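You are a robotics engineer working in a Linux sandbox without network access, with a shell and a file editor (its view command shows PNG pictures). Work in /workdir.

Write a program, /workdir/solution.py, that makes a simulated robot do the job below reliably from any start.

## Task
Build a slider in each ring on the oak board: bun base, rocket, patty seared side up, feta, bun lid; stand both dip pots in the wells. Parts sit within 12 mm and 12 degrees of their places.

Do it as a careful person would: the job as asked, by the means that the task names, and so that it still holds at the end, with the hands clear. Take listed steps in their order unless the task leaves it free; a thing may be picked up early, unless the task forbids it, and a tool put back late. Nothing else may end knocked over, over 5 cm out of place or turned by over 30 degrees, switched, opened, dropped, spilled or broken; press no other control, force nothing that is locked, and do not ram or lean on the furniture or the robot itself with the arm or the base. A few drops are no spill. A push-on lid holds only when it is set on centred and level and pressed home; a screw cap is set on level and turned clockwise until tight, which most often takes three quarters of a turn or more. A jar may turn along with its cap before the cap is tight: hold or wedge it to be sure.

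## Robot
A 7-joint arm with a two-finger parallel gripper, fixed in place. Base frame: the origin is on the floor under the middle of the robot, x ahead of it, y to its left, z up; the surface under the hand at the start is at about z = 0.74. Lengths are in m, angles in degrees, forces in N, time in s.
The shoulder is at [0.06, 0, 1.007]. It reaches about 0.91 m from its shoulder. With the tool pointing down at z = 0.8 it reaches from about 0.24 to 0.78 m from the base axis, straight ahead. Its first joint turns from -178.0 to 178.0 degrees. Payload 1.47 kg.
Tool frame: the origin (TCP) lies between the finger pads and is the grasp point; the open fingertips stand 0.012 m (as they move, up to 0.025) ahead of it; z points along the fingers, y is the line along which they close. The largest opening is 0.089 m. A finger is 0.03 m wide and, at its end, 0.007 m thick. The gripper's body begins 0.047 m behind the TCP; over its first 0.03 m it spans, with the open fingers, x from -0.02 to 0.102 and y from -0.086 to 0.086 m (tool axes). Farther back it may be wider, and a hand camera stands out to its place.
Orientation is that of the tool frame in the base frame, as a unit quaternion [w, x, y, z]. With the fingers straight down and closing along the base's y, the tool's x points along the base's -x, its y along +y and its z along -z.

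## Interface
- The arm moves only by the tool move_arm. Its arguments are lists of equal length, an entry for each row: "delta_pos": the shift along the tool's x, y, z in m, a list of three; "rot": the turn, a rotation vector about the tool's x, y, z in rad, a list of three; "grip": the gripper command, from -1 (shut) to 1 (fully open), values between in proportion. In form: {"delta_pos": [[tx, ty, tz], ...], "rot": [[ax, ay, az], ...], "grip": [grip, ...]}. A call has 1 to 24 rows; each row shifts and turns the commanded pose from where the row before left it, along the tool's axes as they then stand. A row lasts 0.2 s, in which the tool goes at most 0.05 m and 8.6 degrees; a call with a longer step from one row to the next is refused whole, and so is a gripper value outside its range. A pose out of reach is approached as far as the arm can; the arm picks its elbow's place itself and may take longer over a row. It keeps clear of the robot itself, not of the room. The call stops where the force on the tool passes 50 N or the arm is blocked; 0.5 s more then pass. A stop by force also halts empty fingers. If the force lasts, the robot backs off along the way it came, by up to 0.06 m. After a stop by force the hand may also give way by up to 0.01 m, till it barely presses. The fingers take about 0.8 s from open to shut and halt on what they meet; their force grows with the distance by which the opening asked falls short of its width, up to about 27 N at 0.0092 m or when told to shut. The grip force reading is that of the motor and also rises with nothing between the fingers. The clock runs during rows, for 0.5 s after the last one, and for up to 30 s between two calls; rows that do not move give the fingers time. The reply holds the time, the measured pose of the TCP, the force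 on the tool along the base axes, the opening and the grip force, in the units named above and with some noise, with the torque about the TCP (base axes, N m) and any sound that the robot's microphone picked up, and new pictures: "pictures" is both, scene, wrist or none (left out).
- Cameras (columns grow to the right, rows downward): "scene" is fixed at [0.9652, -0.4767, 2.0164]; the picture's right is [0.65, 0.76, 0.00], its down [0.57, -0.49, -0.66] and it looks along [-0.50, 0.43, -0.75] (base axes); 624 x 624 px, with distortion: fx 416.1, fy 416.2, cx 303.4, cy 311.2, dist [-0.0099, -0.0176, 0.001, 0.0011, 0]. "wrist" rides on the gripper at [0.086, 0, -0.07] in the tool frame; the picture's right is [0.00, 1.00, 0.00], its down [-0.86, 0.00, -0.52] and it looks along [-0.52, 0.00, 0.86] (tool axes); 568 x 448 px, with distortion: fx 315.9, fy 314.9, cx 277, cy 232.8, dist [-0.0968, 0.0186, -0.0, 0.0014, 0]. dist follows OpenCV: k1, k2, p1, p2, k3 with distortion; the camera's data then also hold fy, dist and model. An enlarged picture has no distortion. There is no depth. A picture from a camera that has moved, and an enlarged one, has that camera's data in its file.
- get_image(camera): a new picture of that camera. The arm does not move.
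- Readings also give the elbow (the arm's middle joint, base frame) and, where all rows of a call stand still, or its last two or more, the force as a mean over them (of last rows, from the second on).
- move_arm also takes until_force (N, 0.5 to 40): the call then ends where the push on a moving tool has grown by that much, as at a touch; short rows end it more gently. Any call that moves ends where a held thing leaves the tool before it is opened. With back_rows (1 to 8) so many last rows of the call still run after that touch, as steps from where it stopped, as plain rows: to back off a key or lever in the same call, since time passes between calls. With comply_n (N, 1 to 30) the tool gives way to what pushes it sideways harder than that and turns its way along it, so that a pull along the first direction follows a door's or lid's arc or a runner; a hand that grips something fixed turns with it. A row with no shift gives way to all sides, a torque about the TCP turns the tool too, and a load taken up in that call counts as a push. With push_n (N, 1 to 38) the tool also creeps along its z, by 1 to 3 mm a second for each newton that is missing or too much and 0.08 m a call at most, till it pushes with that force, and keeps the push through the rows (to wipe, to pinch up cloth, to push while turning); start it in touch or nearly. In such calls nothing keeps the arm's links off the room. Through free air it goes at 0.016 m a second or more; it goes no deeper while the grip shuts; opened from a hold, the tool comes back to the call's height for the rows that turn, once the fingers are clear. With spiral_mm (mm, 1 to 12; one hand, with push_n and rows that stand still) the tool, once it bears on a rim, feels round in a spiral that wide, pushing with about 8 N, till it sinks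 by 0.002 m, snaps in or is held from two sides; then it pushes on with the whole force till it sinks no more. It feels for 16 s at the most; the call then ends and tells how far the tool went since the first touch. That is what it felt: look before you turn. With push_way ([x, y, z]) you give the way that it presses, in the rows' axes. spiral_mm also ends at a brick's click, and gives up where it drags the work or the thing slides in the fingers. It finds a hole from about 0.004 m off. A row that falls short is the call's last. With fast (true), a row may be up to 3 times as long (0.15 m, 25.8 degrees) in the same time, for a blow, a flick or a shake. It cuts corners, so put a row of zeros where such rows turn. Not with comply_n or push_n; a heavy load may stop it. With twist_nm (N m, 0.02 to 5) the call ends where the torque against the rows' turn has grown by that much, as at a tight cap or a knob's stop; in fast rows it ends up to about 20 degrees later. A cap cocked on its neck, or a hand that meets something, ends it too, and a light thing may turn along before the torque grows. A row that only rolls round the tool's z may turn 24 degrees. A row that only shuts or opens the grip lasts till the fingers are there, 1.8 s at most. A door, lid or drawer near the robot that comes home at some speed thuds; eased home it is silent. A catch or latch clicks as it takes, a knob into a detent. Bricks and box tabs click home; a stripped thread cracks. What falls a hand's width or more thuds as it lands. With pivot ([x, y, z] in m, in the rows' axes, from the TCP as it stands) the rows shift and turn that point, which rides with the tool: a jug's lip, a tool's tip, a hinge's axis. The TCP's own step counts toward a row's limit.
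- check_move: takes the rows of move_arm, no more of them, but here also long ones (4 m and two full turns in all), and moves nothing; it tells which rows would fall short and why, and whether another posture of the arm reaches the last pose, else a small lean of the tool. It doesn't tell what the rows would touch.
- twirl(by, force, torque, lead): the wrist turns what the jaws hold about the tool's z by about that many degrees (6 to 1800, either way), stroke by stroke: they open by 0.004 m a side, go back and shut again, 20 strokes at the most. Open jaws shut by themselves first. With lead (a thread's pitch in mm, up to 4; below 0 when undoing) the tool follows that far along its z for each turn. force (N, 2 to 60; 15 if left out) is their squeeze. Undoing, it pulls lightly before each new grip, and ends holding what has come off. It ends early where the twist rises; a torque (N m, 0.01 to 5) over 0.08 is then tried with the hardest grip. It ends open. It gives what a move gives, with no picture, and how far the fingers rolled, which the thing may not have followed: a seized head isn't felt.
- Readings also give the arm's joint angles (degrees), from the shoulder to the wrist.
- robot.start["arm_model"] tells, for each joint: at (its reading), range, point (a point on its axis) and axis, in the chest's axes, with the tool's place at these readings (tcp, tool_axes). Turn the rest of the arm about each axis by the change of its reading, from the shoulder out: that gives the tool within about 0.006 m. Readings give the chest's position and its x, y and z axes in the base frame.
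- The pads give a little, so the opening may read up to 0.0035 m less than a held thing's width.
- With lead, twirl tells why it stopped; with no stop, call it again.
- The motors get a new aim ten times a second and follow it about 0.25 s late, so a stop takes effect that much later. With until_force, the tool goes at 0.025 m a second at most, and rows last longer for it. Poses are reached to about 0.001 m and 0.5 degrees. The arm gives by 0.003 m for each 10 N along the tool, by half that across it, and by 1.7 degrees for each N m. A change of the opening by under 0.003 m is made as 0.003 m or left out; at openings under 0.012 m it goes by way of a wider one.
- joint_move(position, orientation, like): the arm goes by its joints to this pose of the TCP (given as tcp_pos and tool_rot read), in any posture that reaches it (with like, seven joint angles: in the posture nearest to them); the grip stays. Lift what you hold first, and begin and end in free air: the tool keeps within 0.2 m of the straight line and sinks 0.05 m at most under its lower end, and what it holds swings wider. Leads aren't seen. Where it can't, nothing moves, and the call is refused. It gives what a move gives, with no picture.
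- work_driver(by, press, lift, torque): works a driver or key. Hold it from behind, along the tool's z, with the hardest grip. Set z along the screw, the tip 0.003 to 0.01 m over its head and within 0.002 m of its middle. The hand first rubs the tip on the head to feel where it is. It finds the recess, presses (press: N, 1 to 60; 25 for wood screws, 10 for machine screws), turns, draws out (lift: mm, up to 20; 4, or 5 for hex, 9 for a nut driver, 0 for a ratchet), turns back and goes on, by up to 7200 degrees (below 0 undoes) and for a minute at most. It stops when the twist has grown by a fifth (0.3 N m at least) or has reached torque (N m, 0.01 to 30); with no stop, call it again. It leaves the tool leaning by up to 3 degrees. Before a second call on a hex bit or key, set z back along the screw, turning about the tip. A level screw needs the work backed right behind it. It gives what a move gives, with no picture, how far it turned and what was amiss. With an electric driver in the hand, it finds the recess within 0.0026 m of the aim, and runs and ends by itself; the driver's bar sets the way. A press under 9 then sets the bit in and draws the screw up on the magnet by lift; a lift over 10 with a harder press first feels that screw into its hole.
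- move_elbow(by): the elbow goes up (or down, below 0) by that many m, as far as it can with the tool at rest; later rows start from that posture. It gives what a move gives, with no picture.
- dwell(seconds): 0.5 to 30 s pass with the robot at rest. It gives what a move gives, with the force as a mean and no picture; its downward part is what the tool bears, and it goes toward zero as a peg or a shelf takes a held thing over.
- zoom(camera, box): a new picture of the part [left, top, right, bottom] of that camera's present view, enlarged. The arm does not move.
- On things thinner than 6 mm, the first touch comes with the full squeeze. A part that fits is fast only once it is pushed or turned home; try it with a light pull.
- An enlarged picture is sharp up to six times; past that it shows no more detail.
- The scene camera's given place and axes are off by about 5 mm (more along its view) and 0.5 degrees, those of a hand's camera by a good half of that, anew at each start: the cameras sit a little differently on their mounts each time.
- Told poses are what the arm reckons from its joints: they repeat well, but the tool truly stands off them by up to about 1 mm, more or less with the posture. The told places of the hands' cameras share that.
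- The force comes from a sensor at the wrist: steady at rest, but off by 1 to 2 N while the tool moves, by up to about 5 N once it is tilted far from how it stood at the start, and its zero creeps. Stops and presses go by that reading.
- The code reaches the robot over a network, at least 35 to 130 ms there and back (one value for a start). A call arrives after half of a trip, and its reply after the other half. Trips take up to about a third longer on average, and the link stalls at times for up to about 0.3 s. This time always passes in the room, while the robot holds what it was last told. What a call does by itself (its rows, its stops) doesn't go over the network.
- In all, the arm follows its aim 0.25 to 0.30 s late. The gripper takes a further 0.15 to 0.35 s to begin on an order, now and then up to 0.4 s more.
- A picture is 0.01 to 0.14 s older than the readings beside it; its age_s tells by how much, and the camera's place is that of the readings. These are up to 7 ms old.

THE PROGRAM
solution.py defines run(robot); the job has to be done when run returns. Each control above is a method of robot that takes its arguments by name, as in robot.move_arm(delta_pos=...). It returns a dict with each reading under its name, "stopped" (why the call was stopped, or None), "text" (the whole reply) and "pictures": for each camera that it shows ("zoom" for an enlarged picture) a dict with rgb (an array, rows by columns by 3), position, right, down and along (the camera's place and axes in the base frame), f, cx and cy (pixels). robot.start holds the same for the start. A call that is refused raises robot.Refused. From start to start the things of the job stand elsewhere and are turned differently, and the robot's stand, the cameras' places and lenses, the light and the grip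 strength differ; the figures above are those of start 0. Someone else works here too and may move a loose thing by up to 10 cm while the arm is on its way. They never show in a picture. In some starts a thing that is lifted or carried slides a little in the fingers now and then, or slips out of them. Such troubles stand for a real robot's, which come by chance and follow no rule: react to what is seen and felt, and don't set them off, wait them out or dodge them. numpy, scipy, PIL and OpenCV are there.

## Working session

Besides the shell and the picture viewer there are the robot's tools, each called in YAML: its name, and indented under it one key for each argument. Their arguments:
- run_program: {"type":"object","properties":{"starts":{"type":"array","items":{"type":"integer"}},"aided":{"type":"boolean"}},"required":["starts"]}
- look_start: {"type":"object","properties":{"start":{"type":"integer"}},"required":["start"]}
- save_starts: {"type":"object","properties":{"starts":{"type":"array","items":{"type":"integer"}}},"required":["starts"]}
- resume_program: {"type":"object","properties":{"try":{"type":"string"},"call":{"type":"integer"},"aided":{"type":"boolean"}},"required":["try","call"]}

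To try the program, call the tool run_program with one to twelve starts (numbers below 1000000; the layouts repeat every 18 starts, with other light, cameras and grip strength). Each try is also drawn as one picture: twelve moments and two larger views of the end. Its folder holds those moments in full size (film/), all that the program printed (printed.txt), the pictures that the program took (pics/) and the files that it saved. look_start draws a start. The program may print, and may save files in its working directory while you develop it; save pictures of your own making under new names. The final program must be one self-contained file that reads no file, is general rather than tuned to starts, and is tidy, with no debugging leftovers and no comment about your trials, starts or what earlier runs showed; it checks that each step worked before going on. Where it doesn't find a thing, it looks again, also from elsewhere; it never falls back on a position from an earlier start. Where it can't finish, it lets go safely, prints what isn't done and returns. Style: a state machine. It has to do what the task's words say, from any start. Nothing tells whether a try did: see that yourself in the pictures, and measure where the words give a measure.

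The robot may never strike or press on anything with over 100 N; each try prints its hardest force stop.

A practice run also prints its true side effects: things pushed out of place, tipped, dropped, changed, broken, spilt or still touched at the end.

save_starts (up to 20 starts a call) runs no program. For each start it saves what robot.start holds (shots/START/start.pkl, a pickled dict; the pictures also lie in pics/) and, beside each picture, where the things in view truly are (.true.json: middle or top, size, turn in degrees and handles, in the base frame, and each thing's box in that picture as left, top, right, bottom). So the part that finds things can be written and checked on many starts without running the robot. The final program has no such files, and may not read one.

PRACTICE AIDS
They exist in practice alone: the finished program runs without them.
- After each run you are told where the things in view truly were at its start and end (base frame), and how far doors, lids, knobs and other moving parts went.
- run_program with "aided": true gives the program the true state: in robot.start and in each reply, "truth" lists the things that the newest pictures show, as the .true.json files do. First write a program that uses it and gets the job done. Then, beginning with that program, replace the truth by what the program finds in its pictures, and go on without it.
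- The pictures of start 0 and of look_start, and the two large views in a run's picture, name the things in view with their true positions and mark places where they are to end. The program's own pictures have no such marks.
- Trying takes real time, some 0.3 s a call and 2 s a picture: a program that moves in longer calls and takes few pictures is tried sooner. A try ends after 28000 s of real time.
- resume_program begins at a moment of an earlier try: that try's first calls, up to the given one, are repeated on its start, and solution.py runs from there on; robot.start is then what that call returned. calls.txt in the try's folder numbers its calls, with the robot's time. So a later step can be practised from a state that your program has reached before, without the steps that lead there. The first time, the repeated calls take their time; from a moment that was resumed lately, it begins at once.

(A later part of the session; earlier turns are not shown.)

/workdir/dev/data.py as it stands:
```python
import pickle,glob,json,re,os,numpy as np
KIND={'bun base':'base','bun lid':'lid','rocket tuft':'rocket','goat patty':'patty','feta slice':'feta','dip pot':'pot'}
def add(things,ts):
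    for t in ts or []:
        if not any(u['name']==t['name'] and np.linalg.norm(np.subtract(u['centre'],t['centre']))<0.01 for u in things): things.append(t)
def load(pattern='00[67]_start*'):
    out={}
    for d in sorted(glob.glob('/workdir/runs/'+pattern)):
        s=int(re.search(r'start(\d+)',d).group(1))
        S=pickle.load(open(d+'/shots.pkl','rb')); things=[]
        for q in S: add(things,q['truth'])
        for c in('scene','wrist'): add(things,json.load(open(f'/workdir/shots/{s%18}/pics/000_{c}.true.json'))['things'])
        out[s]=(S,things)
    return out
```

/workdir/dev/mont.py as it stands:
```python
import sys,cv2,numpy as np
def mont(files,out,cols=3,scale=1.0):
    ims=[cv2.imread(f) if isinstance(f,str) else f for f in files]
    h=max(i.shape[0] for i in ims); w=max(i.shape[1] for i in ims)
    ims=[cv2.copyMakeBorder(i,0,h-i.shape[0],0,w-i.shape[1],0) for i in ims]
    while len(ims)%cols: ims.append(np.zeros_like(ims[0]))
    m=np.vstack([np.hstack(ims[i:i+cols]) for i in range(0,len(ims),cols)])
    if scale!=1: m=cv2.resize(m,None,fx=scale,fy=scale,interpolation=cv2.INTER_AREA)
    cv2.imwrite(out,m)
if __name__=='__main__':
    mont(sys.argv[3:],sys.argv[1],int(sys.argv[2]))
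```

```bash
cd /workdir; cat src/70_arm.py src/80_job.py
```

```text
# ---------------------------------------------------------------------------------------- the arm

class Arm:
    """The robot's controls in terms of poses in the base frame. A move tells whether it got through."""

    def __init__(self, robot):
        self.robot, self.ask = robot, FULL_OPENING
        self.note(robot.start)

    def note(self, reply):
        w, x, y, z = reply["tool_rot"]
        self.pose = np.array(reply["tcp_pos"], float), Rotation.from_quat([x, y, z, w]).as_matrix()
        self.opening, self.squeeze, self.joints = reply["width"], reply["gripper_force"], reply["joint angles"]
        return not reply["stopped"]

    def rows(self, poses, **guard):
        """Go through the poses, a row for each."""
        poses = list(poses)
        while poses:
            (position, rotation), shifts, turns = self.pose, [], []
            while poses and len(shifts) < 24:
                shift = (poses[0][0] - position) @ rotation
                spin = Rotation.from_matrix(rotation.T @ poses[0][1]).as_rotvec()
                share = 1 / max(1.0, np.linalg.norm(shift) / 0.048, np.linalg.norm(spin) / 0.14)
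                position = position + rotation @ (share * shift)
                rotation = rotation @ Rotation.from_rotvec(share * spin).as_matrix()
                shifts.append((share * shift).tolist())
                turns.append((share * spin).tolist())
                if share == 1:
                    poses.pop(0)
            grip = [float(np.clip(2 * self.ask / FULL_OPENING - 1, -1, 1))] * len(shifts)
            if not self.note(self.robot.move_arm(delta_pos=shifts, rot=turns, grip=grip, **guard)):
                return False
        return True

    def glide(self, poses, step=0.045, **guard):
        """Follow a path of poses, easing in and out, with rows of at most this length."""
        poses = [self.pose] + list(poses)
        lengths = [max(np.linalg.norm(b[0] - a[0]) / step, angle_between(a[1], b[1]) / 7.5, 1e-6)
                   for a, b in zip(poses, poses[1:])]
        knots = np.concatenate([[0], np.cumsum(lengths)]) / sum(lengths)
        s = np.linspace(0, 1, int(1.5 * sum(lengths)) + 3)[1:]
        marks = np.clip(3 * s ** 2 - 2 * s ** 3, 0, knots[-1])
        positions = np.stack([np.interp(marks, knots, column) for column in np.array([p for p, _ in poses]).T], 1)
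        rotations = Slerp(knots, Rotation.from_matrix([r for _, r in poses]))(marks).as_matrix()
        return self.rows(list(zip(positions, rotations)) + [poses[-1]], **guard)

    def feel(self, pose, step, force):
        """Go straight to the pose in even rows and stop at a touch."""
        count = max(1, int(np.ceil(np.linalg.norm(pose[0] - self.pose[0]) / step)))
        line = np.linspace(self.pose[0], pose[0], count + 1)[1:]
        return self.rows([(position, pose[1]) for position in line], until_force=force)

    def rise_to(self, z):
        return self.pose[0][2] >= z or self.glide([raised(self.pose, z - self.pose[0][2])])

    def jump(self, pose):
        """Go by the joints, high above the table, into the usual posture."""
        x, y, z, w = Rotation.from_matrix(pose[1]).as_quat().tolist()
        try:
            return self.note(self.robot.joint_move(position=pose[0].tolist(), orientation=[w, x, y, z],
                                                   like=posture(pose)[0].tolist()))
        except self.robot.Refused:
            return self.glide(sweep(self.pose, pose))

    def open_to(self, opening):
        self.ask = opening
        return self.rows([self.pose])

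    def grip_force(self):
        """The grip force, steadied over a few readings."""
        readings = [self.squeeze]
        for _ in range(2):
            self.note(self.robot.dwell(seconds=0.5))
            readings.append(self.squeeze)
        return float(np.median(readings))

    def close_on(self, kind):
        """Close until the force is right for this kind. The fingers only take steps of over 3 mm."""
        least, most = kind.squeeze
        ask = kind.ask
        for _ in range(4):
            self.open_to(ask)
            force = self.squeeze if self.squeeze > least + 0.4 else self.grip_force()
            if least <= force <= most:
                return True
            ask += 0.0007 if force > most else -0.0007
            self.open_to(ask + 0.005)
        return False

    def holds(self):
        """Whether something still keeps the fingers apart."""
        return self.squeeze > 0.9 or self.grip_force() > 0.5

    def picture(self, mount):
        return View(self.robot.get_image(camera="wrist")["pictures"]["wrist"], self.pose, self.opening, mount)


# ---------------------------------------------------------------------------------------- the job

class State(Enum):
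    SURVEY = auto()     # map the table from above and take stock of the seats
    CHOOSE = auto()     # pick the next part and its seat
    APPROACH = auto()   # hover over the part and look again
    GRIP = auto()
    CARRY = auto()
    AIM = auto()        # measure the part in the hand and check its seat
    SET_DOWN = auto()
    CHECK = auto()      # see that the part sits in its place
    RECOVER = auto()    # after a slip or a knock: let go and get clear
    REVIEW = auto()     # look over the finished board
    END = auto()


class Job:
    def __init__(self, robot):
        self.arm = Arm(robot)
        self.seats = ([Seat(f"ring {n}", ring, LAYERS) for n, ring in enumerate(RINGS, 1)]
                      + [Seat(f"well {n}", well, (POT,), WELL_DEPTH) for n, well in enumerate(WELLS, 1)])
        self.mount, self.wood = np.zeros(6), None
        self.board = self.table = None
        self.part = self.seat = self.goal = self.grip = self.hold = self.release = None
        self.stale = False      # the map is known to be out of date
        self.tries = Counter()

    def run(self):
        state = State.SURVEY
        while state is not State.END:
            state = self.step(state)
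        self.finish()

    def step(self, state):
        self.tries[state] += 1
        if not self.hold and (self.tries[State.SURVEY] > 25 or self.tries[State.APPROACH] > 90):
            return State.END
        return getattr(self, "do_" + state.name.lower())()

    def finish(self):
        self.rise()
        self.arm.open_to(FULL_OPENING)
        self.arm.jump(self.overview(0))
        undone = [f"{seat.name} lacks " + ", ".join(kind.name for kind in seat.missing())
                  for seat in self.seats if seat.missing()]
        print("Not done: " + "; ".join(undone) + "." if undone else "All three sliders and both pots are in place.")

    # -- looking and moving

    def level(self):
        return self.board.top - BOARD_THICK if self.board else TABLE_Z

    def look(self):
        view = self.arm.picture(self.mount)
        if self.wood is not None:
            label_colours(view, self.wood)
        return view

    def look_from(self, pose):
        self.rise()
        self.arm.jump(pose)
        return self.look()

    def overview(self, swing, reach=0.5, distance=0.5, lean=DOWN_LEAN):
        return look_pose(at_height(SHOULDER[:2] + turn2(swing) @ [reach, 0], self.level()), distance, swing, lean)

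    def board_view(self, distance, turned, lean=DOWN_LEAN):
        middle = at_height(self.board.middle, self.board.top)
        return self.look_from(look_pose(middle, distance, azimuth(middle) + turned, lean))

    def stock_view(self):
        """A view of all the seats: the board lies across the picture, above the fingers."""
        yaw = azimuth(self.board.middle) + wrap(self.board.yaw + 90 - azimuth(self.board.middle), 180)
        point = at_height(self.board.middle - turn2(yaw) @ [0.055, 0], self.board.top)
        return self.look_from(look_pose(point, 0.36, yaw, DOWN_LEAN))

    def rise(self):
        return self.arm.rise_to(self.level() + 0.18)

    def others(self):
        return [part for part in self.table.loose + self.table.placed() if part is not self.part]

    def travel(self, pose):
        """Take the empty hand to a pose over the table, by way of the usual posture if the elbow has strayed."""
        if abs(self.arm.joints[2]) > 35:
            self.rise()
            self.arm.jump(self.overview(azimuth(self.arm.pose[0]), 0.5, 0.33))
        parts = self.table.loose + self.table.placed()
        return self.arm.glide(plan_route(self.table, self.arm.pose, pose, parts, FULL_OPENING))

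    # -- finding the board and taking stock

    def set_up(self, views):
        """Calibrate the camera on the board's rings and feel how high the board is."""
        views += [self.board_view(*how) for how in ((0.30, -85), (0.25, 0, 0), (0.30, 85))]
        fit = calibrate(views, self.board, self.mount, 0.005, 0.005)
        if not fit:
            return False
        self.board = fit[1]
        for view in views:
            view.remount(fit[0])
        self.table = Table(views, self.board, self.seats)
        spot = max(self.board.place(RINGS[[1, 0, 2]]), key=lambda xy: min(
            [apart(xy, part.foot) for part in self.table.loose] + [0.08]))
        touch = at_height(spot, self.board.top + tip_ahead(LOOK_OPENING)), tool_rotation(azimuth(spot))
        self.travel(raised(touch, HOVER))
        views.append(self.look())
        if self.arm.feel(raised(touch, 0.008), 0.005, 4.0) and not self.arm.feel(raised(touch, -0.008), 0.0007, 2.5):
            felt = self.arm.pose[0][2] - tip_ahead(self.arm.opening)
            fit = calibrate(views, replace(self.board, top=felt), self.mount, 0.005, 0.00002) or fit
        self.mount, self.board = fit
        for view in views:
            view.remount(self.mount)
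        return True

    def refind_board(self, views, found):
        """Follow the board if it has been moved, with all that stands on it."""
        fit = calibrate(views, replace(found, top=self.board.top), self.mount, 0.00002, 0.00002)
        old, new = self.board, fit[1] if fit else found
        new.yaw = old.yaw + wrap(new.yaw - old.yaw, 180)
        if max(map(apart, old.place(RINGS), new.place(RINGS))) > (0.003 if fit else 0.012):
            self.board = new
            for part in self.table.placed():
                part.foot[:2] = new.place((part.foot[:2] - old.middle) @ turn2(old.yaw))
        for view in views:
            view.remount(self.mount)

    def shows(self, view, seat, count):
        """Whether the seat has on top the colour that goes with this number of layers."""
        top = seat.pose(self.board, max(count - 1, 0))
        height, colours = (top.kind.outline[-1][0], top.kind.colours) if count else (0.0, (OAK, WOOD))
        pixels = view.project(top.point(at_height(circle(16)[:, None] * [[0.005], [0.010], [0.015]], height)))
        clear = sample(view.clear, pixels)
        return (sample(view.mask(with_shade(colours)), pixels) * clear).sum() > 0.65 * max(clear.sum(), 6)

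    def note_top(self, view, seat, layer):
        """Enter this layer in the seat's record if the view shows it in its place; strike it if beside it."""
        goal = seat.pose(self.board, layer)
        part, fit = fit_part([view], goal, close_edge, 0.020)
        lenient = layer < len(seat.parts) or self.tries[seat, layer] >= 3
        if fit > GOOD_FIT:
            seat.parts[layer:] = [part] if apart(part.foot, goal.foot) < goal.kind.leeway + 0.003 * lenient else []

    def take_stock(self, view):
        """Count each seat's layers by the colour on top. A top that is out of place counts as loose."""
        for seat in self.seats:
            counts = range(min(len(seat.parts) + 1, len(seat.wanted)), -1, -1)
            count = next((count for count in counts if self.shows(view, seat, count)), len(seat.parts))
            del seat.parts[count:]
            if count:
                self.note_top(view, seat, count - 1)

    # -- the states

    def do_survey(self):
        self.rise()
        self.arm.open_to(LOOK_OPENING)
        again = self.tries["in vain"]
        side = 1 if azimuth(self.arm.pose[0]) > 0 else -1
        outer, inner = SWEEPS[again % 2]
        far = [self.look_from(self.overview(side * swing)) for swing in outer]
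        views = far + [self.look_from(self.overview(side * swing, 0.21, 0.46, 0)) for swing in inner]
        if self.table is None:
            self.wood = wood_shade(far)
            for view in views:
                label_colours(view, self.wood)
        found = find_board(views, self.level() + BOARD_THICK)
        if found and self.table:
            self.refind_board(views, found)
            views.append(self.stock_view())
            self.take_stock(views[-1])
        elif found:
            self.board = found
            found = self.set_up(views)
        if not found:
            self.tries["in vain"] += 1
            return State.SURVEY if again < 3 else State.END
        self.table, self.stale = Table(views, self.board, self.seats), False
        return State.CHOOSE

    def do_choose(self):
        if self.stale:
            return State.SURVEY
        open_seats = [seat for seat in self.seats if seat.missing()]
        if not open_seats:
            return State.REVIEW
        for kind in LAYERS + (POT,):
            seats = [seat for seat in open_seats if seat.missing()[0] is kind and self.tries[seat, len(seat.parts)] < 7]
            if seats and self.assign(kind, seats):
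                return State.APPROACH
            if seats and self.tries["no", kind] < 3:
                self.tries.update(["in vain", ("no", kind)])
                return State.SURVEY
        return State.END

    def assign(self, kind, seats):
        """Choose a part that can be gripped and a seat for it; what lies in the seat's way is moved first."""
        goals = {seat: seat.pose(self.board, len(seat.parts)) for seat in seats}
        parts = [part for part in self.table.loose if part.kind is kind and self.tries[self.place_key(part)] < 6]
        for part in sorted(parts, key=lambda part: (self.tries[self.place_key(part)], apart(part.foot, self.board.middle))):
            nearest, *_, farthest = sorted(seats * 2, key=lambda seat: apart(goals[seat].foot, part.foot))
            self.seat = nearest if self.board.covers(part.foot) else farthest
            self.part, self.goal = part, goals[self.seat]
            for other in self.table.loose:
                if other is not part and apart(other.foot, self.goal.foot) < other.kind.radius + kind.radius + 0.012:
                    self.part, self.seat = other, None
            if self.plan():
                return True
        return False

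    @staticmethod
    def place_key(part):
        return part.kind, *np.round(part.foot[:2] / 0.04)

    def plan(self, near=None):
        """Plan the grip. A pot that may stand askew is first set down on level ground."""
        if self.part.kind is POT and self.table.rest(POT, self.part.foot[:2], 0.008).tilt() > 2:
            self.seat = None
        if self.seat is None:
            self.goal = self.table.free_spot(self.part)
        self.grip = plan_grip(self.table, self.part, self.goal, near)
        return self.grip is not None

    def do_approach(self):
        _, pose, self.arm.ask = self.grip
        if not self.travel(raised(pose, HOVER)):
            return State.RECOVER
        place = self.place_key(self.part)
        as_mapped = self.table.refresh(self.look(), self.part)
        self.tries[place] += 1
        self.stale = self.part not in self.table.loose or not as_mapped and self.tries[place] == 1
        return State.GRIP if not self.stale and self.plan(near=pose[1]) else State.CHOOSE

    def do_grip(self):
        _, pose, self.arm.ask = self.grip
        over = raised(pose, self.part.kind.height - self.part.kind.tip_gap + 0.012)
        if not self.arm.glide(sweep(self.arm.pose, raised(pose, HOVER - 0.01))[1:] + [over], 0.03):
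            return State.RECOVER
        if not self.arm.feel(pose, 0.004, 3.5):
            if self.arm.pose[0][2] > pose[0][2] + 0.004:
                return State.RECOVER
            self.arm.glide([raised(self.arm.pose, 0.002)])
        else:
            self.arm.rows([pose])
        if not self.arm.close_on(self.part.kind):
            return State.RECOVER
        position, rotation = self.arm.pose
        axes = self.part.axes @ turn("z", heading(self.part.axes.T @ rotation[:, 0]))
        self.hold = Part(self.part.kind, (self.part.foot - position) @ rotation * [1, 0, 1], rotation.T @ axes)
        self.table.loose.remove(self.part)
        return State.CARRY if self.arm.glide([raised(self.arm.pose, 0.02)], 0.015) else State.RECOVER

    def do_carry(self):
        release = plan_release(self.table, self.hold, self.goal, self.others(), self.arm.pose[1])
        if release is None or not self.arm.holds():
            return State.RECOVER
        self.release = release[1]
        over = raised(self.release, 0.045 + self.seat.depth if self.seat else 0.02)
        route = plan_route(self.table, self.arm.pose, over, self.others(), self.arm.opening, self.hold)
        if not (self.arm.glide(route, 0.035) and self.arm.holds()):
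            return State.RECOVER
        return State.AIM if self.seat else State.SET_DOWN

    def held(self):
        position, rotation = self.arm.pose
        return Part(self.hold.kind, position + rotation @ self.hold.foot, rotation @ self.hold.axes)

    def do_aim(self):
        view, held = self.look(), self.held()
        seen, fit = fit_part([view], held, close_edge, 0.016)
        slid = fit > 0.3 and abs((seen.foot - held.foot) @ held.axes[:, 0]) > held.kind.play
        self.stale = not self.seat_in_place(view.behind([held.body(0.003), seen.body(0.003)]))
        doubts = "doubts", self.seat, len(self.seat.parts)
        if (slid or self.stale) and self.tries[doubts] < 2:
            self.tries[doubts] += 1
            return self.set_aside()
        return State.SET_DOWN

    def seat_in_place(self, view):
        """Whether the ring, the well or the top of the stack shows where it is expected."""
        if self.seat.parts:
            below = self.seat.parts[-1]
            spokes, offsets, _ = colour_edge(view, below, 0.012, with_shade(below.kind.colours))
            return (np.abs(offsets) < 0.007).sum() >= 7 and self.shows(view, self.seat, len(self.seat.parts))
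        trace = well_rim if self.seat.depth else ring_line
        spokes, offsets = trace(view, self.goal.foot[:2], self.board.top, 0.005)
        shift, misfit = fit_shift(spokes, offsets, 0.0005)
        return (np.abs(misfit) < 0.001).sum() >= 10 and np.linalg.norm(shift) < 0.004

    def set_aside(self):
        self.seat, self.goal = None, self.table.free_spot(self.held())
        return State.CARRY

    def do_set_down(self):
        kind, depth = self.hold.kind, self.seat.depth if self.seat else 0.0
        position, rotation = self.release
        for nudge in at_height(NUDGES, 0.0) @ turn("z", heading(rotation[:, 0])).T:
            pose = position + nudge, rotation
            if self.arm.feel(raised(pose, depth + (0.004 if depth else 0.014)), 0.004, 3.0) or depth:
                self.arm.feel(raised(pose, -0.002), 0.001, 2.0)
            if not depth or self.arm.pose[0][2] < position[2] + 0.6 * depth:
                break
            self.arm.glide([raised(self.arm.pose, 0.004)])
        else:
            return State.RECOVER
        self.arm.open_to(release_opening(kind))
        self.hold = None
        self.arm.ask = 2 * kind.radius + 0.014
        return State.CHECK if self.arm.glide([raised(self.arm.pose, HOVER)], 0.03) else State.RECOVER

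    def do_check(self):
        view = self.look()
        if self.seat is None:
            self.table.loose.append(self.goal)
            self.stale |= not self.table.refresh(view, self.goal)
            return State.CHOOSE
        layer = len(self.seat.parts)
        self.tries[self.seat, layer] += 1
        self.note_top(view, self.seat, layer)
        self.stale |= len(self.seat.parts) == layer
        return State.CHOOSE

    def do_recover(self):
        self.stale = True
        if self.hold and self.arm.holds():
            self.tries["knocks"] += 1
            if self.tries["knocks"] < 6:
                return self.set_aside()
            self.arm.feel(raised(self.arm.pose, -0.15), 0.002, 2.5)
        self.hold = None
        self.arm.open_to(max(self.arm.ask, release_opening(self.part.kind)))
        return State.SURVEY

    def do_review(self):
        self.rise()
        self.arm.open_to(LOOK_OPENING)
        self.take_stock(self.stock_view())
        return State.SURVEY if any(seat.missing() for seat in self.seats) else State.END


def run(robot):
    Job(robot).run()
```

```bash
cd /workdir; for f in dev/tail.py dev/build.py dev/ed.py dev/ev.py dev/calls.py dev/pics.py dev/perc.py dev/exp.py; do echo "## $f"; cat $f; done
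```

```text
## dev/tail.py


# ---- DEV ONLY
import pickle, time, traceback
np.set_printoptions(precision=1, suppress=True, linewidth=200)
_N={'bun base':BASE,'bun lid':LID,'rocket tuft':ROCKET,'goat patty':PATTY,'feta slice':FETA,'dip pot':POT}
class Spy:
    def __init__(s,r): s.r=r; s.start=r.start; s.Refused=r.Refused; s.truth=[]; s.t=0; s.n=0; s.log=[]; s.last=r.start
    def __getattr__(s,name):
        def call(**k):
            r=getattr(s.r,name)(**k); s.n+=1; s.t=r.get('time_s',s.t)
            if 'tcp_pos' in r: s.last=r
            if name=='get_image': s.truth=r.get('truth') or []
            s.log.append((s.n,name,k,{a:b for a,b in r.items() if a not in('pictures','truth')}))
            if r.get('stopped') and not ('until_force' in k and 'as was asked' in r['stopped']): L('  STOP',s.n,name,r['stopped'][:150],r.get('ft_force'))
            return r
        return call
_lines=[]
def L(*a): _lines.append(' '.join(str(x) for x in a))
class DevJob(Job):
    def true(s,part):
        c=part.point(part.kind.height/2*UP)
        ts=[t for t in s.arm.robot.truth if _N.get(t['name']) is part.kind and np.linalg.norm(t['centre']-c)<.04]
        if not ts: return 'n/a'
        t=min(ts,key=lambda t:np.linalg.norm(t['centre']-c))
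        return '%s tilt %.0f/%d'%((t['centre']-c)@s.arm.pose[1]*[1,-1,-1]*1e3 if part.kind and False else (t['centre']-c)@turn('z',heading(s.arm.pose[1][:,0]))*1e3,part.tilt(),t['tilt'])
    def look(s):
        s.view=v=super().look(); r=s.arm.robot
        s.shots.append(dict(tag=s.tag,n=r.n,pic=dict(rgb=v.rgb,position=v.told_place,right=v.told_axes[:,0],down=v.told_axes[:,1],along=v.told_axes[:,2],f=v.matrix[0,0],fy=v.matrix[1,1],cx=v.matrix[0,2],cy=v.matrix[1,2],dist=v.dist),p=v.tool[0],R=v.tool[1],width=v.opening,truth=r.truth,mount=s.mount,wood=s.wood,
            board=s.board and (s.board.middle,s.board.yaw,s.board.top),hold=s.hold and (s.hold.kind.name,s.hold.foot.copy(),s.hold.axes),goal=s.goal and (s.goal.kind.name,s.goal.foot.copy()),seats=[[p.foot.copy() for p in x.parts] for x in s.seats],seat=s.seat and s.seats.index(s.seat),loose=s.table and [(p.kind.name,p.foot.copy(),p.axes) for p in s.table.loose]))
        return v
    def seat_in_place(s,v):
        ok=super().seat_in_place(v)
        if not ok: L('  SEAT DOUBT')
        return ok
    def step(s,state):
        r=s.arm.robot; s.tag=state.name+' '+(s.part.kind.name if s.part and state not in(State.SURVEY,State.REVIEW) else ''); n0=r.n
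        h0=s.hold and s.held(); f0=s.hold and s.hold.foot.copy()
        nxt=super().step(state); o=''
        if state is State.SURVEY and s.table:
            o='%s mount %s %s top %.1f seats %s'%(dict(Counter(p.kind.name for p in s.table.loose)),s.mount[:3]*1e3,np.degrees(s.mount[3:])*10,s.board.top*1e3,[len(x.parts) for x in s.seats])
            for t in r.truth:
                if t['name'].startswith('oak'): o+=' board err %s %.1f'%((s.board.middle-t['centre'][:2])*1e3,wrap(s.board.yaw-t['yaw']))
        if state is State.CHOOSE and nxt is State.APPROACH: o='%s at %s -> %s'%(s.part.kind.name,s.part.foot*1e3,s.seat and s.seat.name)
        if state is State.APPROACH and nxt is State.GRIP: o='err %s cost %.1f lean %.0f op %.0f J %s'%(s.true(s.part),s.grip[0],tilt_of(-s.part.axes.T@s.grip[1][1][:,2]),s.grip[2]*1e3,np.round(s.arm.joints))
        if state is State.GRIP: o='ask %.1f w %.1f gf %s calls %d'%(s.arm.ask*1e3,s.arm.opening*1e3,s.arm.squeeze,r.n-n0)+(' hold %s'%(s.hold.foot*1e3) if s.hold else '')
        if state is State.CARRY: o='gf %s J %s'%(s.arm.squeeze,np.round(s.arm.joints))
        if state is State.AIM: q=fit_part([s.view],h0,close_edge,.016); o='true %s seen %.1f fit %.2f'%(s.true(h0),(q[0].foot-h0.foot)@h0.axes[:,0]*1e3,q[1])
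        if state is State.SET_DOWN:
            q=[x[3] for x in r.log if x[0]>n0 and 'until_force' in x[2]][-1]; o='at %s F %s %s'%((q['tcp_pos']-s.release[0])*1e3,q['ft_force'],'touch' if q['stopped'] else '')
        if state is State.CHECK and s.seat:
            o='true %s'%s.true(s.goal)+(' seen %s'%((s.seat.parts[-1].foot-s.goal.foot)[:2]@turn2(heading(s.arm.pose[1][:,0]))*1e3) if s.seat.parts and s.seat.parts[-1].kind is s.goal.kind else ' NOT SEATED')
        L('%d %.0fs %s>%s'%(r.n,r.t,state.name,nxt.name),o)
        if nxt in (State.RECOVER,State.SURVEY) or state is State.AIM and nxt is State.CARRY: s.events.append('%d:%s>%s(%s)'%(r.n,state.name,nxt.name,s.part and s.part.kind.name))
        return nxt
def run(robot):
    j=DevJob(Spy(robot)); j.shots=[]; j.events=[]; j.tag=''
    try: j.run()
    except Exception: print(traceback.format_exc()[-900:])
    open('log.txt','w').write('\n'.join(_lines)+'\n'); pickle.dump(j.shots,open('shots.pkl','wb')); pickle.dump(j.arm.robot.log,open('calls.pkl','wb'))
    print('t %.0f calls %d'%(j.arm.robot.t,j.arm.robot.n),j.events)
## dev/build.py
import sys; sys.path.insert(0,'/workdir/dev')
from lib import build
s=build()
if 'dev' in sys.argv: s+=open('/workdir/dev/tail.py').read()
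compile(s,'solution.py','exec'); open('/workdir/solution.py','w').write(s); print(len(s.splitlines()),'lines')
## dev/ed.py
def sub(p,a,b):
    s=open(p).read(); assert a in s,(p,a); open(p,'w').write(s.replace(a,b))
def between(p,a,b,new):
    s=open(p).read(); i=s.index(a); j=s.index(b,i); open(p,'w').write(s[:i]+new+s[j:])
H,G,V,C,B,Q,T,P,A,J=['/workdir/src/'+f+'.py' for f in '10_head 20_geom 30_view 35_colour 40_board 50_parts 55_table 60_plan 70_arm 80_job'.split()]
D='/workdir/dev/tail.py'
## dev/ev.py
import sys,glob,re
# context round the events of runs
ctx=int(sys.argv[2]) if len(sys.argv)>2 else 2
for d in sorted(glob.glob('/workdir/runs/'+sys.argv[1]+'*')):
    L=open(d+'/log.txt').read().splitlines(); print('==',d.split('/')[-1]); keep=set()
    for i,l in enumerate(L):
        if re.search('RECOVER|>SURVEY|SURVEY>|DOUBT|STOP|NOT SEATED',l): keep|=set(range(max(0,i-ctx),min(len(L),i+2))) if not 'SURVEY>' in l else {i}
    for i in sorted(keep): print(re.sub(r' mount .*? top',' top',L[i])[:170])
## dev/calls.py
import pickle,sys,numpy as np
C=pickle.load(open('/workdir/runs/%s/calls.pkl'%sys.argv[1],'rb'))
for rng in sys.argv[2:]:
    a,b=map(int,rng.split('-'))
    for n,name,k,r in C[a-1:b]:
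        if 'tcp_pos' in r: print(n,name[:5],len(k.get('grip',[])),'ask %.1f'%((k['grip'][0]+1)*44.5) if 'grip' in k else '',k.get('until_force',''),r['time_s'],(np.array(r['tcp_pos'])*1e3).round(1).tolist(),r['ft_force'],'w',r['width'],r['gripper_force'],(r['stopped'] or '')[:45],[l for l in r['text'].splitlines() if 'sound' in l or 'hear' in l] or '')
## dev/pics.py
import sys; sys.path.insert(0,'/workdir/dev')
from perc import *
# pics.py cols scale run:n[l][,n..] ...
ims=[]
for a in sys.argv[3:]:
    run,ns=a.split(':'); S=shots(run)
    for n in ns.split(','):
        i=min(range(len(S)),key=lambda i:abs(S[i]['n']-int(n.rstrip('l')))); v=mk(S,i); im=lab(v) if n.endswith('l') else bgr(v)
        cv2.putText(im,'%s %d %s'%(run[-2:],S[i]['n'],S[i]['tag']),(3,16),0,.55,(255,255,255),1); ims.append(im)
mont(ims,'/workdir/tmp/m1.png',int(sys.argv[1]),float(sys.argv[2]))
## dev/perc.py
import sys,time; sys.path.insert(0,'/workdir/dev')
from data import *; from lib import module; import cv2
from mont import mont
m=module(); np.set_printoptions(precision=1,suppress=True,linewidth=200)
PAL=np.array([[110,140,170],[70,100,150],[200,90,30],[0,220,230],[200,255,200],[0,110,255],[0,170,0],[0,0,160],[255,255,255],[110,110,110],[200,0,200],[120,120,0],[0,0,0]],'u1')
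def lab(v):
    im=PAL[v.labels]; im[v.clear<.5]//=3; return im
def views(S,mount):
    V=[m.View(q['pic'],(q['p'],q['R']),q['width'],mount) for q in S]
    w=m.wood_shade(V[:5])
    for v in V: m.label_colours(v,w)
    return V
K={'base':m.BASE,'lid':m.LID,'rocket':m.ROCKET,'patty':m.PATTY,'feta':m.FETA,'pot':m.POT}
import pickle
def shots(run): return pickle.load(open('/workdir/runs/%s/shots.pkl'%run,'rb'))
def mk(S,i,mount=None,wood=None):
    q=S[i]; v=m.View(q['pic'],(q['p'],q['R']),q['width'],q['mount'] if mount is None else mount)
    m.label_colours(v,q['wood'] if q['wood'] is not None else S[-1]['wood']); return v
def brd(q): return m.Slab(*q['board'])
def seats(board,counts):
    ss=[m.Seat(f"ring {n}", ring, m.LAYERS) for n, ring in enumerate(m.RINGS, 1)]+[m.Seat(f"well {n}", well, (m.POT,), m.WELL_DEPTH) for n, well in enumerate(m.WELLS, 1)]
    for s,c in zip(ss,counts): s.parts=[s.pose(board,i) for i in range(c)]
    return ss
def bgr(v): return np.ascontiguousarray(v.rgb[...,::-1])
def show(ps): return [(p.kind.name,(p.foot*1e3).round(1).tolist(),round(p.tilt())) for p in ps]
## dev/exp.py
import sys; sys.path.insert(0,'/workdir/dev')
from lib import build
open('/workdir/solution.py','w').write(build()+'\n'+open(sys.argv[1]).read())
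```

```bash
cd /workdir; cat tmp/h.py; echo ------; cat tmp/e4.py; ls runs; ls runs/* | head -60; df -h . | tail -1
```

```text
import sys; sys.path.insert(0,'/workdir/dev')
from perc import *
D=load(); out={}; ims=[]
K={'base':m.BASE,'lid':m.LID,'rocket':m.ROCKET,'patty':m.PATTY,'feta':m.FETA,'pot':m.POT}
for s,(S,T) in D.items():
    t0=time.time()
    V=views([q for q in S if q['tag'] in('survey','board')],np.zeros(6))
    b=m.find_board(V[:5],0.758); bt=[t for t in T if t['name'].startswith('oak')][0]
    e0=(b.middle-bt['centre'][:2])*1e3; y0=m.wrap(b.yaw-bt['yaw'])
    mount,b=m.calibrate(V,b,np.zeros(6),0.005,0.00002)
    for v in V: v.remount(mount)
    t1=time.time(); tb=m.Table(V,b,[]); t2=time.time()
    out[s]=(mount,b.middle,b.yaw,b.top)
    print(s,'board',e0,y0,'->',(b.middle-bt['centre'][:2])*1e3,'%.1f z %.1f'%(m.wrap(b.yaw-bt['yaw']),1e3*(b.top-.758)),'t %.1f %.1f'%(t1-t0,t2-t1),end=' ')
    print(len(tb.loose))
    used=set(); ims.append(np.dstack([tb.surface*80,(tb.foreign-.74)*2000,(tb.heights(tb.grid.points(),tb.loose)-.74)*6000]).clip(0,255).astype('u1')[::-1,::-1])
    for t in T:
        if t['name'] not in KIND: continue
        c=[p for p in tb.loose if m.apart(p.foot,t['centre'])<.02]
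        if not c: print('   MISSED',t['name'],t['centre']); continue
        p=c[0]; used.add(p); e=(p.point(p.kind.height/2*m.UP)-t['centre'])*1e3; tl=m.tilt_of(p.axes[:,2])
        if p.kind is not K[KIND[t['name']]] or abs(e).max()>3.2 or abs(tl-t['tilt'])>4: print('   ',t['name'],p.kind.name,e,'tilt %.0f true %d'%(tl,t['tilt']))
    for p in tb.loose:
        if p not in used: print('   EXTRA',p.kind.name,p.foot*1e3)
pickle.dump(out,open('/workdir/tmp/cal.pkl','wb'))
mont(ims,'/workdir/tmp/m1.png',5)
------
np.set_printoptions(precision=1, suppress=True, linewidth=200)
def run(robot):
    a=Arm(robot); Z=.7565
    corner=np.array([-.015,0,tip_ahead(.045)])
    def tr(name,xy):
        r=robot.get_image(camera='wrist'); ts=[t for t in r['truth'] if name in t['name']]
        t=min(ts,key=lambda t:apart(t['centre'],xy)) if ts else None
        return t
    def flip(name,xy,h,ask,yaw=90,L1=70,L2=-52,ahead=.004):
        z=Z; X=turn('z',yaw)[:,0]; R1=tool_rotation(yaw,L1)
        p1=np.array([*xy,z+.0045])+ahead*X-R1@corner; c=np.array([*xy,z+h/2]); inhand=(c-p1)@R1
        def pose(c,l):
            R=tool_rotation(yaw,l); return c-R@inhand,R
        a.ask=.078
        a.rise_to(.86); a.glide(sweep(a.pose,pose(c+.08*UP,L1)))
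        a.glide([pose(c+.025*UP,L1)]); ok=a.feel(pose(c,L1),.004,3.5)
        a.open_to(ask); s='%s L2 %d touch %s w %.1f f %.1f'%(name,L2,not ok,a.opening*1e3,a.squeeze)
        e=pose(np.zeros(3),L2); low=min((e[0]+np.array([.102,0,-.068])@e[1].T)[2],-.027)
        c=np.array([*xy,z-low+.005]); a.glide([pose(c,L1)],.015); a.glide([pose(c,l) for l in np.linspace(L1,L2,25)[1:]],0.03)
        ok=a.feel(pose(c-.008*UP,L2),.001,2.0); t=tr(name,xy)
        s+=' | cz %.0f touch %s f %.1f tilt %s'%((t['centre'][2]-z-.0015)*1e3,not ok,a.squeeze,t['tilt'])
        a.open_to(.068); a.glide([raised(a.pose,.07)],.03)
        a.rise_to(.9); a.jump(look_pose(np.array([*xy,z]),.3,0,31)); t=tr(name,xy); print(s,'->',t['tilt'],'moved %.0f'%((t['centre'][:2]-np.array(xy))@X[:2]*1e3)); return t
    def move(xy,z,to,ask):
        a.ask=.078; a.rise_to(.9); R=tool_rotation(azimuth(xy)); a.jump((np.array([*xy,.9]),R)); a.glide([(np.array([*xy,z+.06]),R)])
        a.feel((np.array([*xy,z+.026]),R),.004,3.5); a.open_to(ask); a.rise_to(.83); R=tool_rotation(azimuth(to))
        a.glide(sweep(a.pose,(np.array([*to,.83]),R))); a.glide([(np.array([*to,.80]),R)]); a.feel((np.array([*to,.78]),R),.002,2); a.open_to(.07); a.rise_to(.86)
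    S=(.565,0.0)
    move((.368,.247),.748,S,.045); t=dict(centre=[*S,0],tilt=0)
    for L2 in (-60,-54,-49,-44):
        for _ in range(2):
            up=t['tilt']<90
            t=flip('lid',t['centre'][:2],.022,.045,L2=-45 if up else L2)
            if apart(t['centre'],S)>.025: move(t['centre'][:2],Z,S,.045); t['centre']=[*S,0]
            if not up: break
002_start9
003_start0
004_start0
005_start6
006_start16
006_start17
006_start3
007_start19
007_start20
007_start22
007_start23
007_start25
007_start26
007_start27
007_start29
007_start30
007_start31
007_start32
007_start33
008_start36
009_start36
009_start37
009_start38
009_start39
010_start37
010_start40
010_start41
010_start42
010_start43
011_start43
012_start36
013_start36
014_start36
015_start36
016_start36
runs/002_start9:
pics

runs/003_start0:
calls.txt
film
film.png
pics
printed.txt
shots.pkl
solution.py

runs/004_start0:
calls.txt
film
film.png
pics
printed.txt
shots.pkl
solution.py

runs/005_start6:
calls.txt
film
film.png
pics
printed.txt
shots.pkl
solution.py

runs/006_start16:
calls.txt
film
film.png
pics
printed.txt
shots.pkl
solution.py

runs/006_start17:
calls.txt
film
film.png
pics
printed.txt
shots.pkl
solution.py

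runs/006_start3:
calls.txt
film
film.png
pics
printed.txt
shots.pkl
solution.py

runs/007_start19:
calls.txt
film
/dev/vda        252G  3.5G   78G   5% /
```

```bash
cd /workdir; sed -i 's/\[120,120,0\],\[0,0,0\]\]/[120,120,0],[160,120,255],[0,200,255],[0,0,0]]/' dev/perc.py; time python3 tmp/h.py 2>&1 | tail -50
```

```text
16 board [-4. -3.] 0.0 -> [-1.6 -0.1] -0.4 z -0.0 t 2.2 5.3 17
17 board [2. 1.] 0.0 -> [1.4 0.7] 0.3 z -0.0 t 2.1 5.4 17
3 board [3. 2.] 1.0 -> [-0.2  0.1] 0.4 z -0.0 t 2.0 5.9 17
19 board [ 0. -2.] 0.0 -> [-1.1  0.3] -0.1 z 0.0 t 2.0 5.3 17
    dip pot dip pot [-5.5 -0.8  6. ] tilt 14 true 0
20 board [0. 5.] 1.0 -> [-0.3  1. ] -0.0 z -0.0 t 2.1 5.8 17
    rocket tuft rocket [-1.4  3.4 -0. ] tilt 0 true 0
22 board [-1.  2.] 0.0 -> [-0.3 -0.2] 0.0 z 0.0 t 2.1 5.4 17
   EXTRA dip pot [674.4 255.7 748. ]
   EXTRA dip pot [729.9 164.8 746.6]
23 board [ 3. -4.] 0.0 -> [-0.5 -0.8] -0.0 z -0.0 t 2.1 4.6 17
    rocket tuft rocket [-0.4 -4.5 -0. ] tilt 0 true 0
25 board [1. 3.] 0.0 -> [-0.7  0.7] 0.3 z -0.0 t 1.5 4.3 17
26 board [2. 3.] 0.0 -> [-0.2  0. ] 0.1 z 0.0 t 1.8 5.2 17
27 board [-1. -0.] -1.0 -> [1.6 0.8] 0.0 z -0.0 t 1.5 5.2 17
29 board [ 1. -1.] 0.0 -> [0.3 1.8] 0.0 z -0.0 t 1.5 5.2 17
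    bun base bun base [-0.9  3.7 -0. ] tilt 0 true 0
    bun base bun base [-1.8  3.5 -0. ] tilt 0 true 0
    rocket tuft rocket [-0.3  4.5 -0. ] tilt 0 true 0
    feta slice dip pot [ 3.5 -1.4 13. ] tilt 0 true 0
    bun lid bun lid [-2.4  3.2 -0. ] tilt 0 true 0
    dip pot dip pot [-0.2  3.3 -0. ] tilt 0 true 0
30 board [ 0. -0.] -1.0 -> [-1.2  0.5] -0.3 z 0.0 t 1.6 4.8 17
31 board [ 4. -1.] -1.0 -> [ 1.4 -1.1] -0.3 z -0.0 t 1.6 5.8 17
    rocket tuft rocket [-0.3 -3.8 -0. ] tilt 0 true 0
    rocket tuft rocket [-1.3 -3.4 -0. ] tilt 0 true 0
32 board [2. 5.] 0.0 -> [-0.1  1.4] -0.3 z 0.0 t 2.4 6.4 17
33 board [ 2. -0.] 1.0 -> [-0.7 -0.5] 0.2 z 0.0 t 2.3 4.8 17
    dip pot dip pot [-0.3 -1.4  3.7] tilt 18 true 19
real	1m50.591s
user	1m50.184s
sys	0m5.406s
```

View /workdir/start0/pics/000_scene.png

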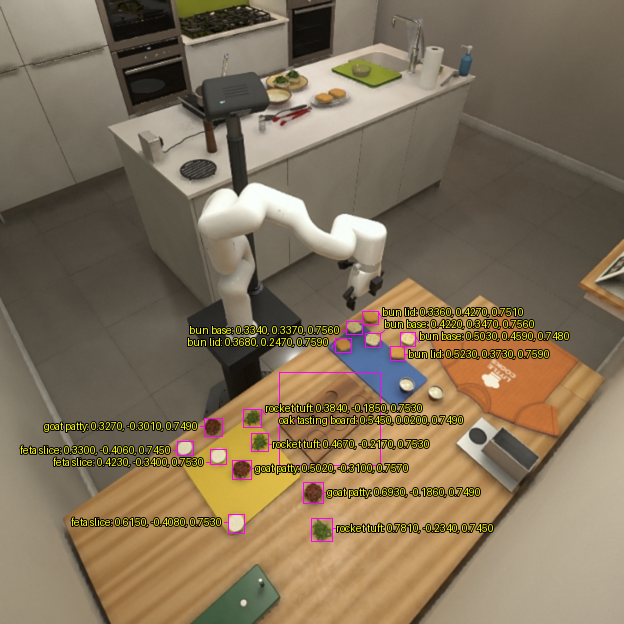

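View /workdir/tmp/m1.png

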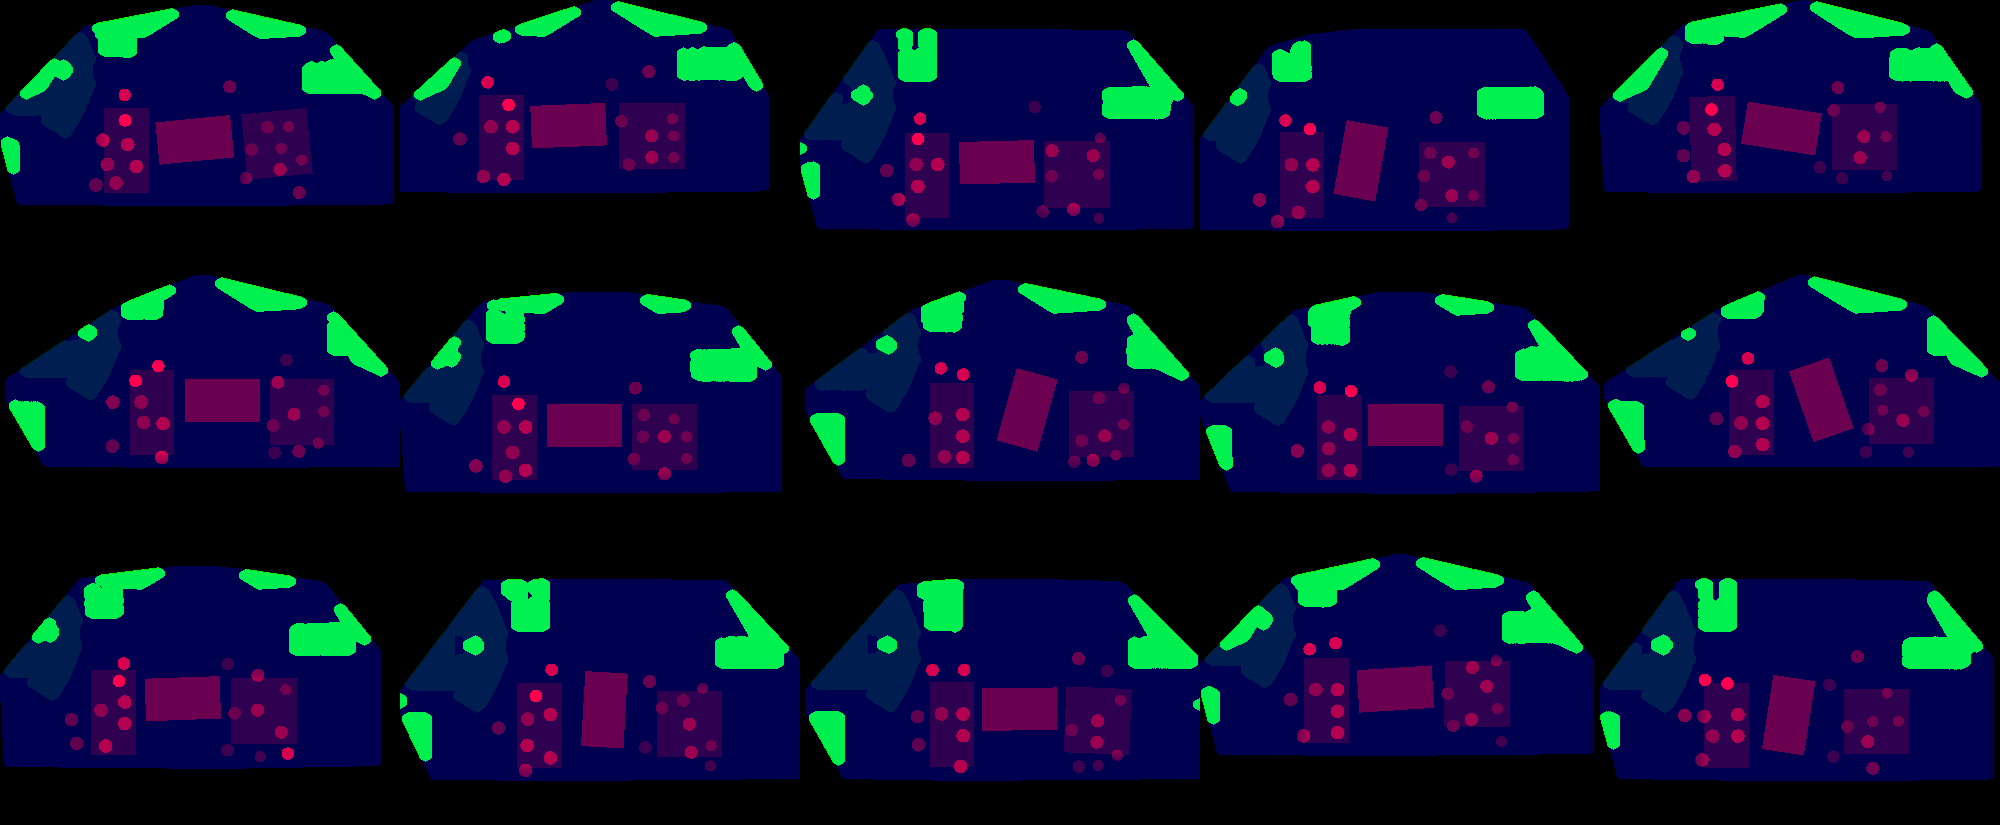

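```bash
cd /workdir; grep -h "SET_DOWN>" runs/009*/log.txt runs/010*/log.txt | awk '{print $NF}' | grep -c touch; grep -h "SET_DOWN>" runs/009*/log.txt runs/010*/log.txt | wc -l; grep -h -B6 "SET_DOWN>" runs/009_start38/log.txt | grep -E "CHOOSE|SET_DOWN>" | cut -c1-110 | paste - - | sed 's/ at \[[^]]*\] ->//' | cut -c1-170
```

```text
142
176
22 41s SURVEY>CHOOSE {'dip pot': 2, 'patty': 3, 'feta': 3, 'bun lid': 3, 'bun base': 3, 'rocket': 3} mount [2.	22 41s CHOOSE>APPROACH bun base ring 3
38 76s SET_DOWN>CHECK at [ 1.  -0.   0.2] F [-0.4, -0.1, 0.6] touch	39 76s CHECK>CHOOSE true [ 1.5 -0.4 -0.1] tilt 0/0 seen [ 1.5 -1.5]
39 76s CHOOSE>APPROACH bun base ring 2	55 107s SET_DOWN>CHECK at [-0.2 -1.   0.3] F [-0.5, -0.3, 0.8] touch
56 107s CHECK>CHOOSE true [ 2.5 -0.9 -0.1] tilt 0/0 seen [ 0.3 -0.9]	56 107s CHOOSE>APPROACH bun base ring 1
71 134s SET_DOWN>CHECK at [-0.4  0.7  0. ] F [-0.1, 0.1, 0.8] touch	72 134s CHECK>CHOOSE true [ 0.6  1.4 -0.1] tilt 0/0 seen [0.4 0.2]
72 134s CHOOSE>APPROACH rocket ring 1	87 161s SET_DOWN>CHECK at [ 0.7  0.  -0.2] F [-0.2, -0.2, 0.5] touch
88 161s CHECK>CHOOSE true [ 1.7 -0.6 -0.1] tilt 0/0 seen [ 1.3 -0.2]	88 161s CHOOSE>APPROACH rocket ring 2
103 185s SET_DOWN>CHECK at [ 0.   0.5 -0.5] F [-0.5, -0.2, 1.5] 	104 185s CHECK>CHOOSE true [-0.6  1.2 -0.1] tilt 0/0 seen [-0.9 -0.4]
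104 185s CHOOSE>APPROACH rocket ring 3	119 210s SET_DOWN>CHECK at [ 0.2  0.3 -0.5] F [-0.2, -0.1, 1.1] 
120 210s CHECK>CHOOSE true [-1.4  0.  -0.1] tilt 0/0 seen [-0.4 -1.3]	120 210s CHOOSE>APPROACH patty ring 1
135 236s SET_DOWN>CHECK at [ 0.4  0.5 -0.3] F [-0.2, 0.4, 1.2] touch	136 236s CHECK>CHOOSE true [ 1.7  0.3 -0.1] tilt 0/0 seen [0.5 0.3]
136 236s CHOOSE>APPROACH patty ring 2	151 263s SET_DOWN>CHECK at [-0.1  0.5 -0.3] F [0.1, 0.0, 0.9] 
152 263s CHECK>CHOOSE true [ 0.6  0.4 -0.1] tilt 0/0 seen [-0.1  0. ]	152 263s CHOOSE>APPROACH patty ring 3
167 289s SET_DOWN>CHECK at [ 0.6 -0.5 -0.4] F [0.0, -0.4, 1.3] touch	168 289s CHECK>CHOOSE true [-0.4 -0.1 -0.1] tilt 0/0 seen [ 1.3 -1.4]
168 289s CHOOSE>APPROACH feta ring 1	192 325s SET_DOWN>CHECK at [ 0.6  0.1 -0.4] F [0.0, -0.2, 0.7] 
193 325s CHECK>CHOOSE true [ 2.7 -0.3 -0.6] tilt 0/0 seen [ 1.7 -0.7]	193 325s CHOOSE>APPROACH feta ring 2
208 353s SET_DOWN>CHECK at [-0.1  0.1 -1.4] F [0.0, -0.3, 1.2] 	209 353s CHECK>CHOOSE true [ 2.7 -0.1 -0.6] tilt 0/0 seen [ 1.7 -1. ]
209 353s CHOOSE>APPROACH feta ring 3	224 381s SET_DOWN>CHECK at [ 1.1 -1.  -0.8] F [-0.4, -0.5, 0.6] touch
225 381s CHECK>CHOOSE true [ 2.4 -1.2 -0.6] tilt 0/0 seen [ 2.  -1.8]	225 381s CHOOSE>APPROACH bun lid ring 3
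240 408s SET_DOWN>CHECK at [-0.1  0.2 -0.5] F [-0.1, -0.4, 0.8] touch	241 408s CHECK>CHOOSE true [ 0.6 -0.1 -1.1] tilt 0/0 seen [-0.4 -0.9]
241 408s CHOOSE>APPROACH bun lid ring 2	256 434s SET_DOWN>CHECK at [ 0.3 -0.1 -0.2] F [-0.4, 0.1, 0.6] touch
257 434s CHECK>CHOOSE true [-0.2  0.4 -1.1] tilt 0/0 seen [-0.9 -0.1]	257 434s CHOOSE>APPROACH bun lid ring 1
272 460s SET_DOWN>CHECK at [ 0.3  0.2 -0.4] F [-0.2, -0.7, 1.0] touch	293 493s SET_DOWN>CHECK at [0.3 0.2 0.4] F [0.2, 0.0, 1.6] 
308 510s CHOOSE>APPROACH dip pot well 2	323 539s SET_DOWN>CHECK at [-0.1 -0.2  0.9] F [-0.5, -0.4, 0.5] touch
340 570s SET_DOWN>CHECK at [-0.   0.3  0.2] F [-0.3, 0.2, 0.9] touch	371 618s SET_DOWN>CHECK at [-0.9  0.2  0. ] F [0.0, -0.4, 0.3] touch
387 636s CHOOSE>APPROACH dip pot well 2	405 663s SET_DOWN>CHECK at [ 0.2 -0.5 18.9] F [-0.2, -0.5, 0.4] touch
406 663s CHOOSE>APPROACH dip pot well 1	425 693s SET_DOWN>CHECK at [-0.1  0.5  1. ] F [0.2, 0.0, 0.2] touch
```

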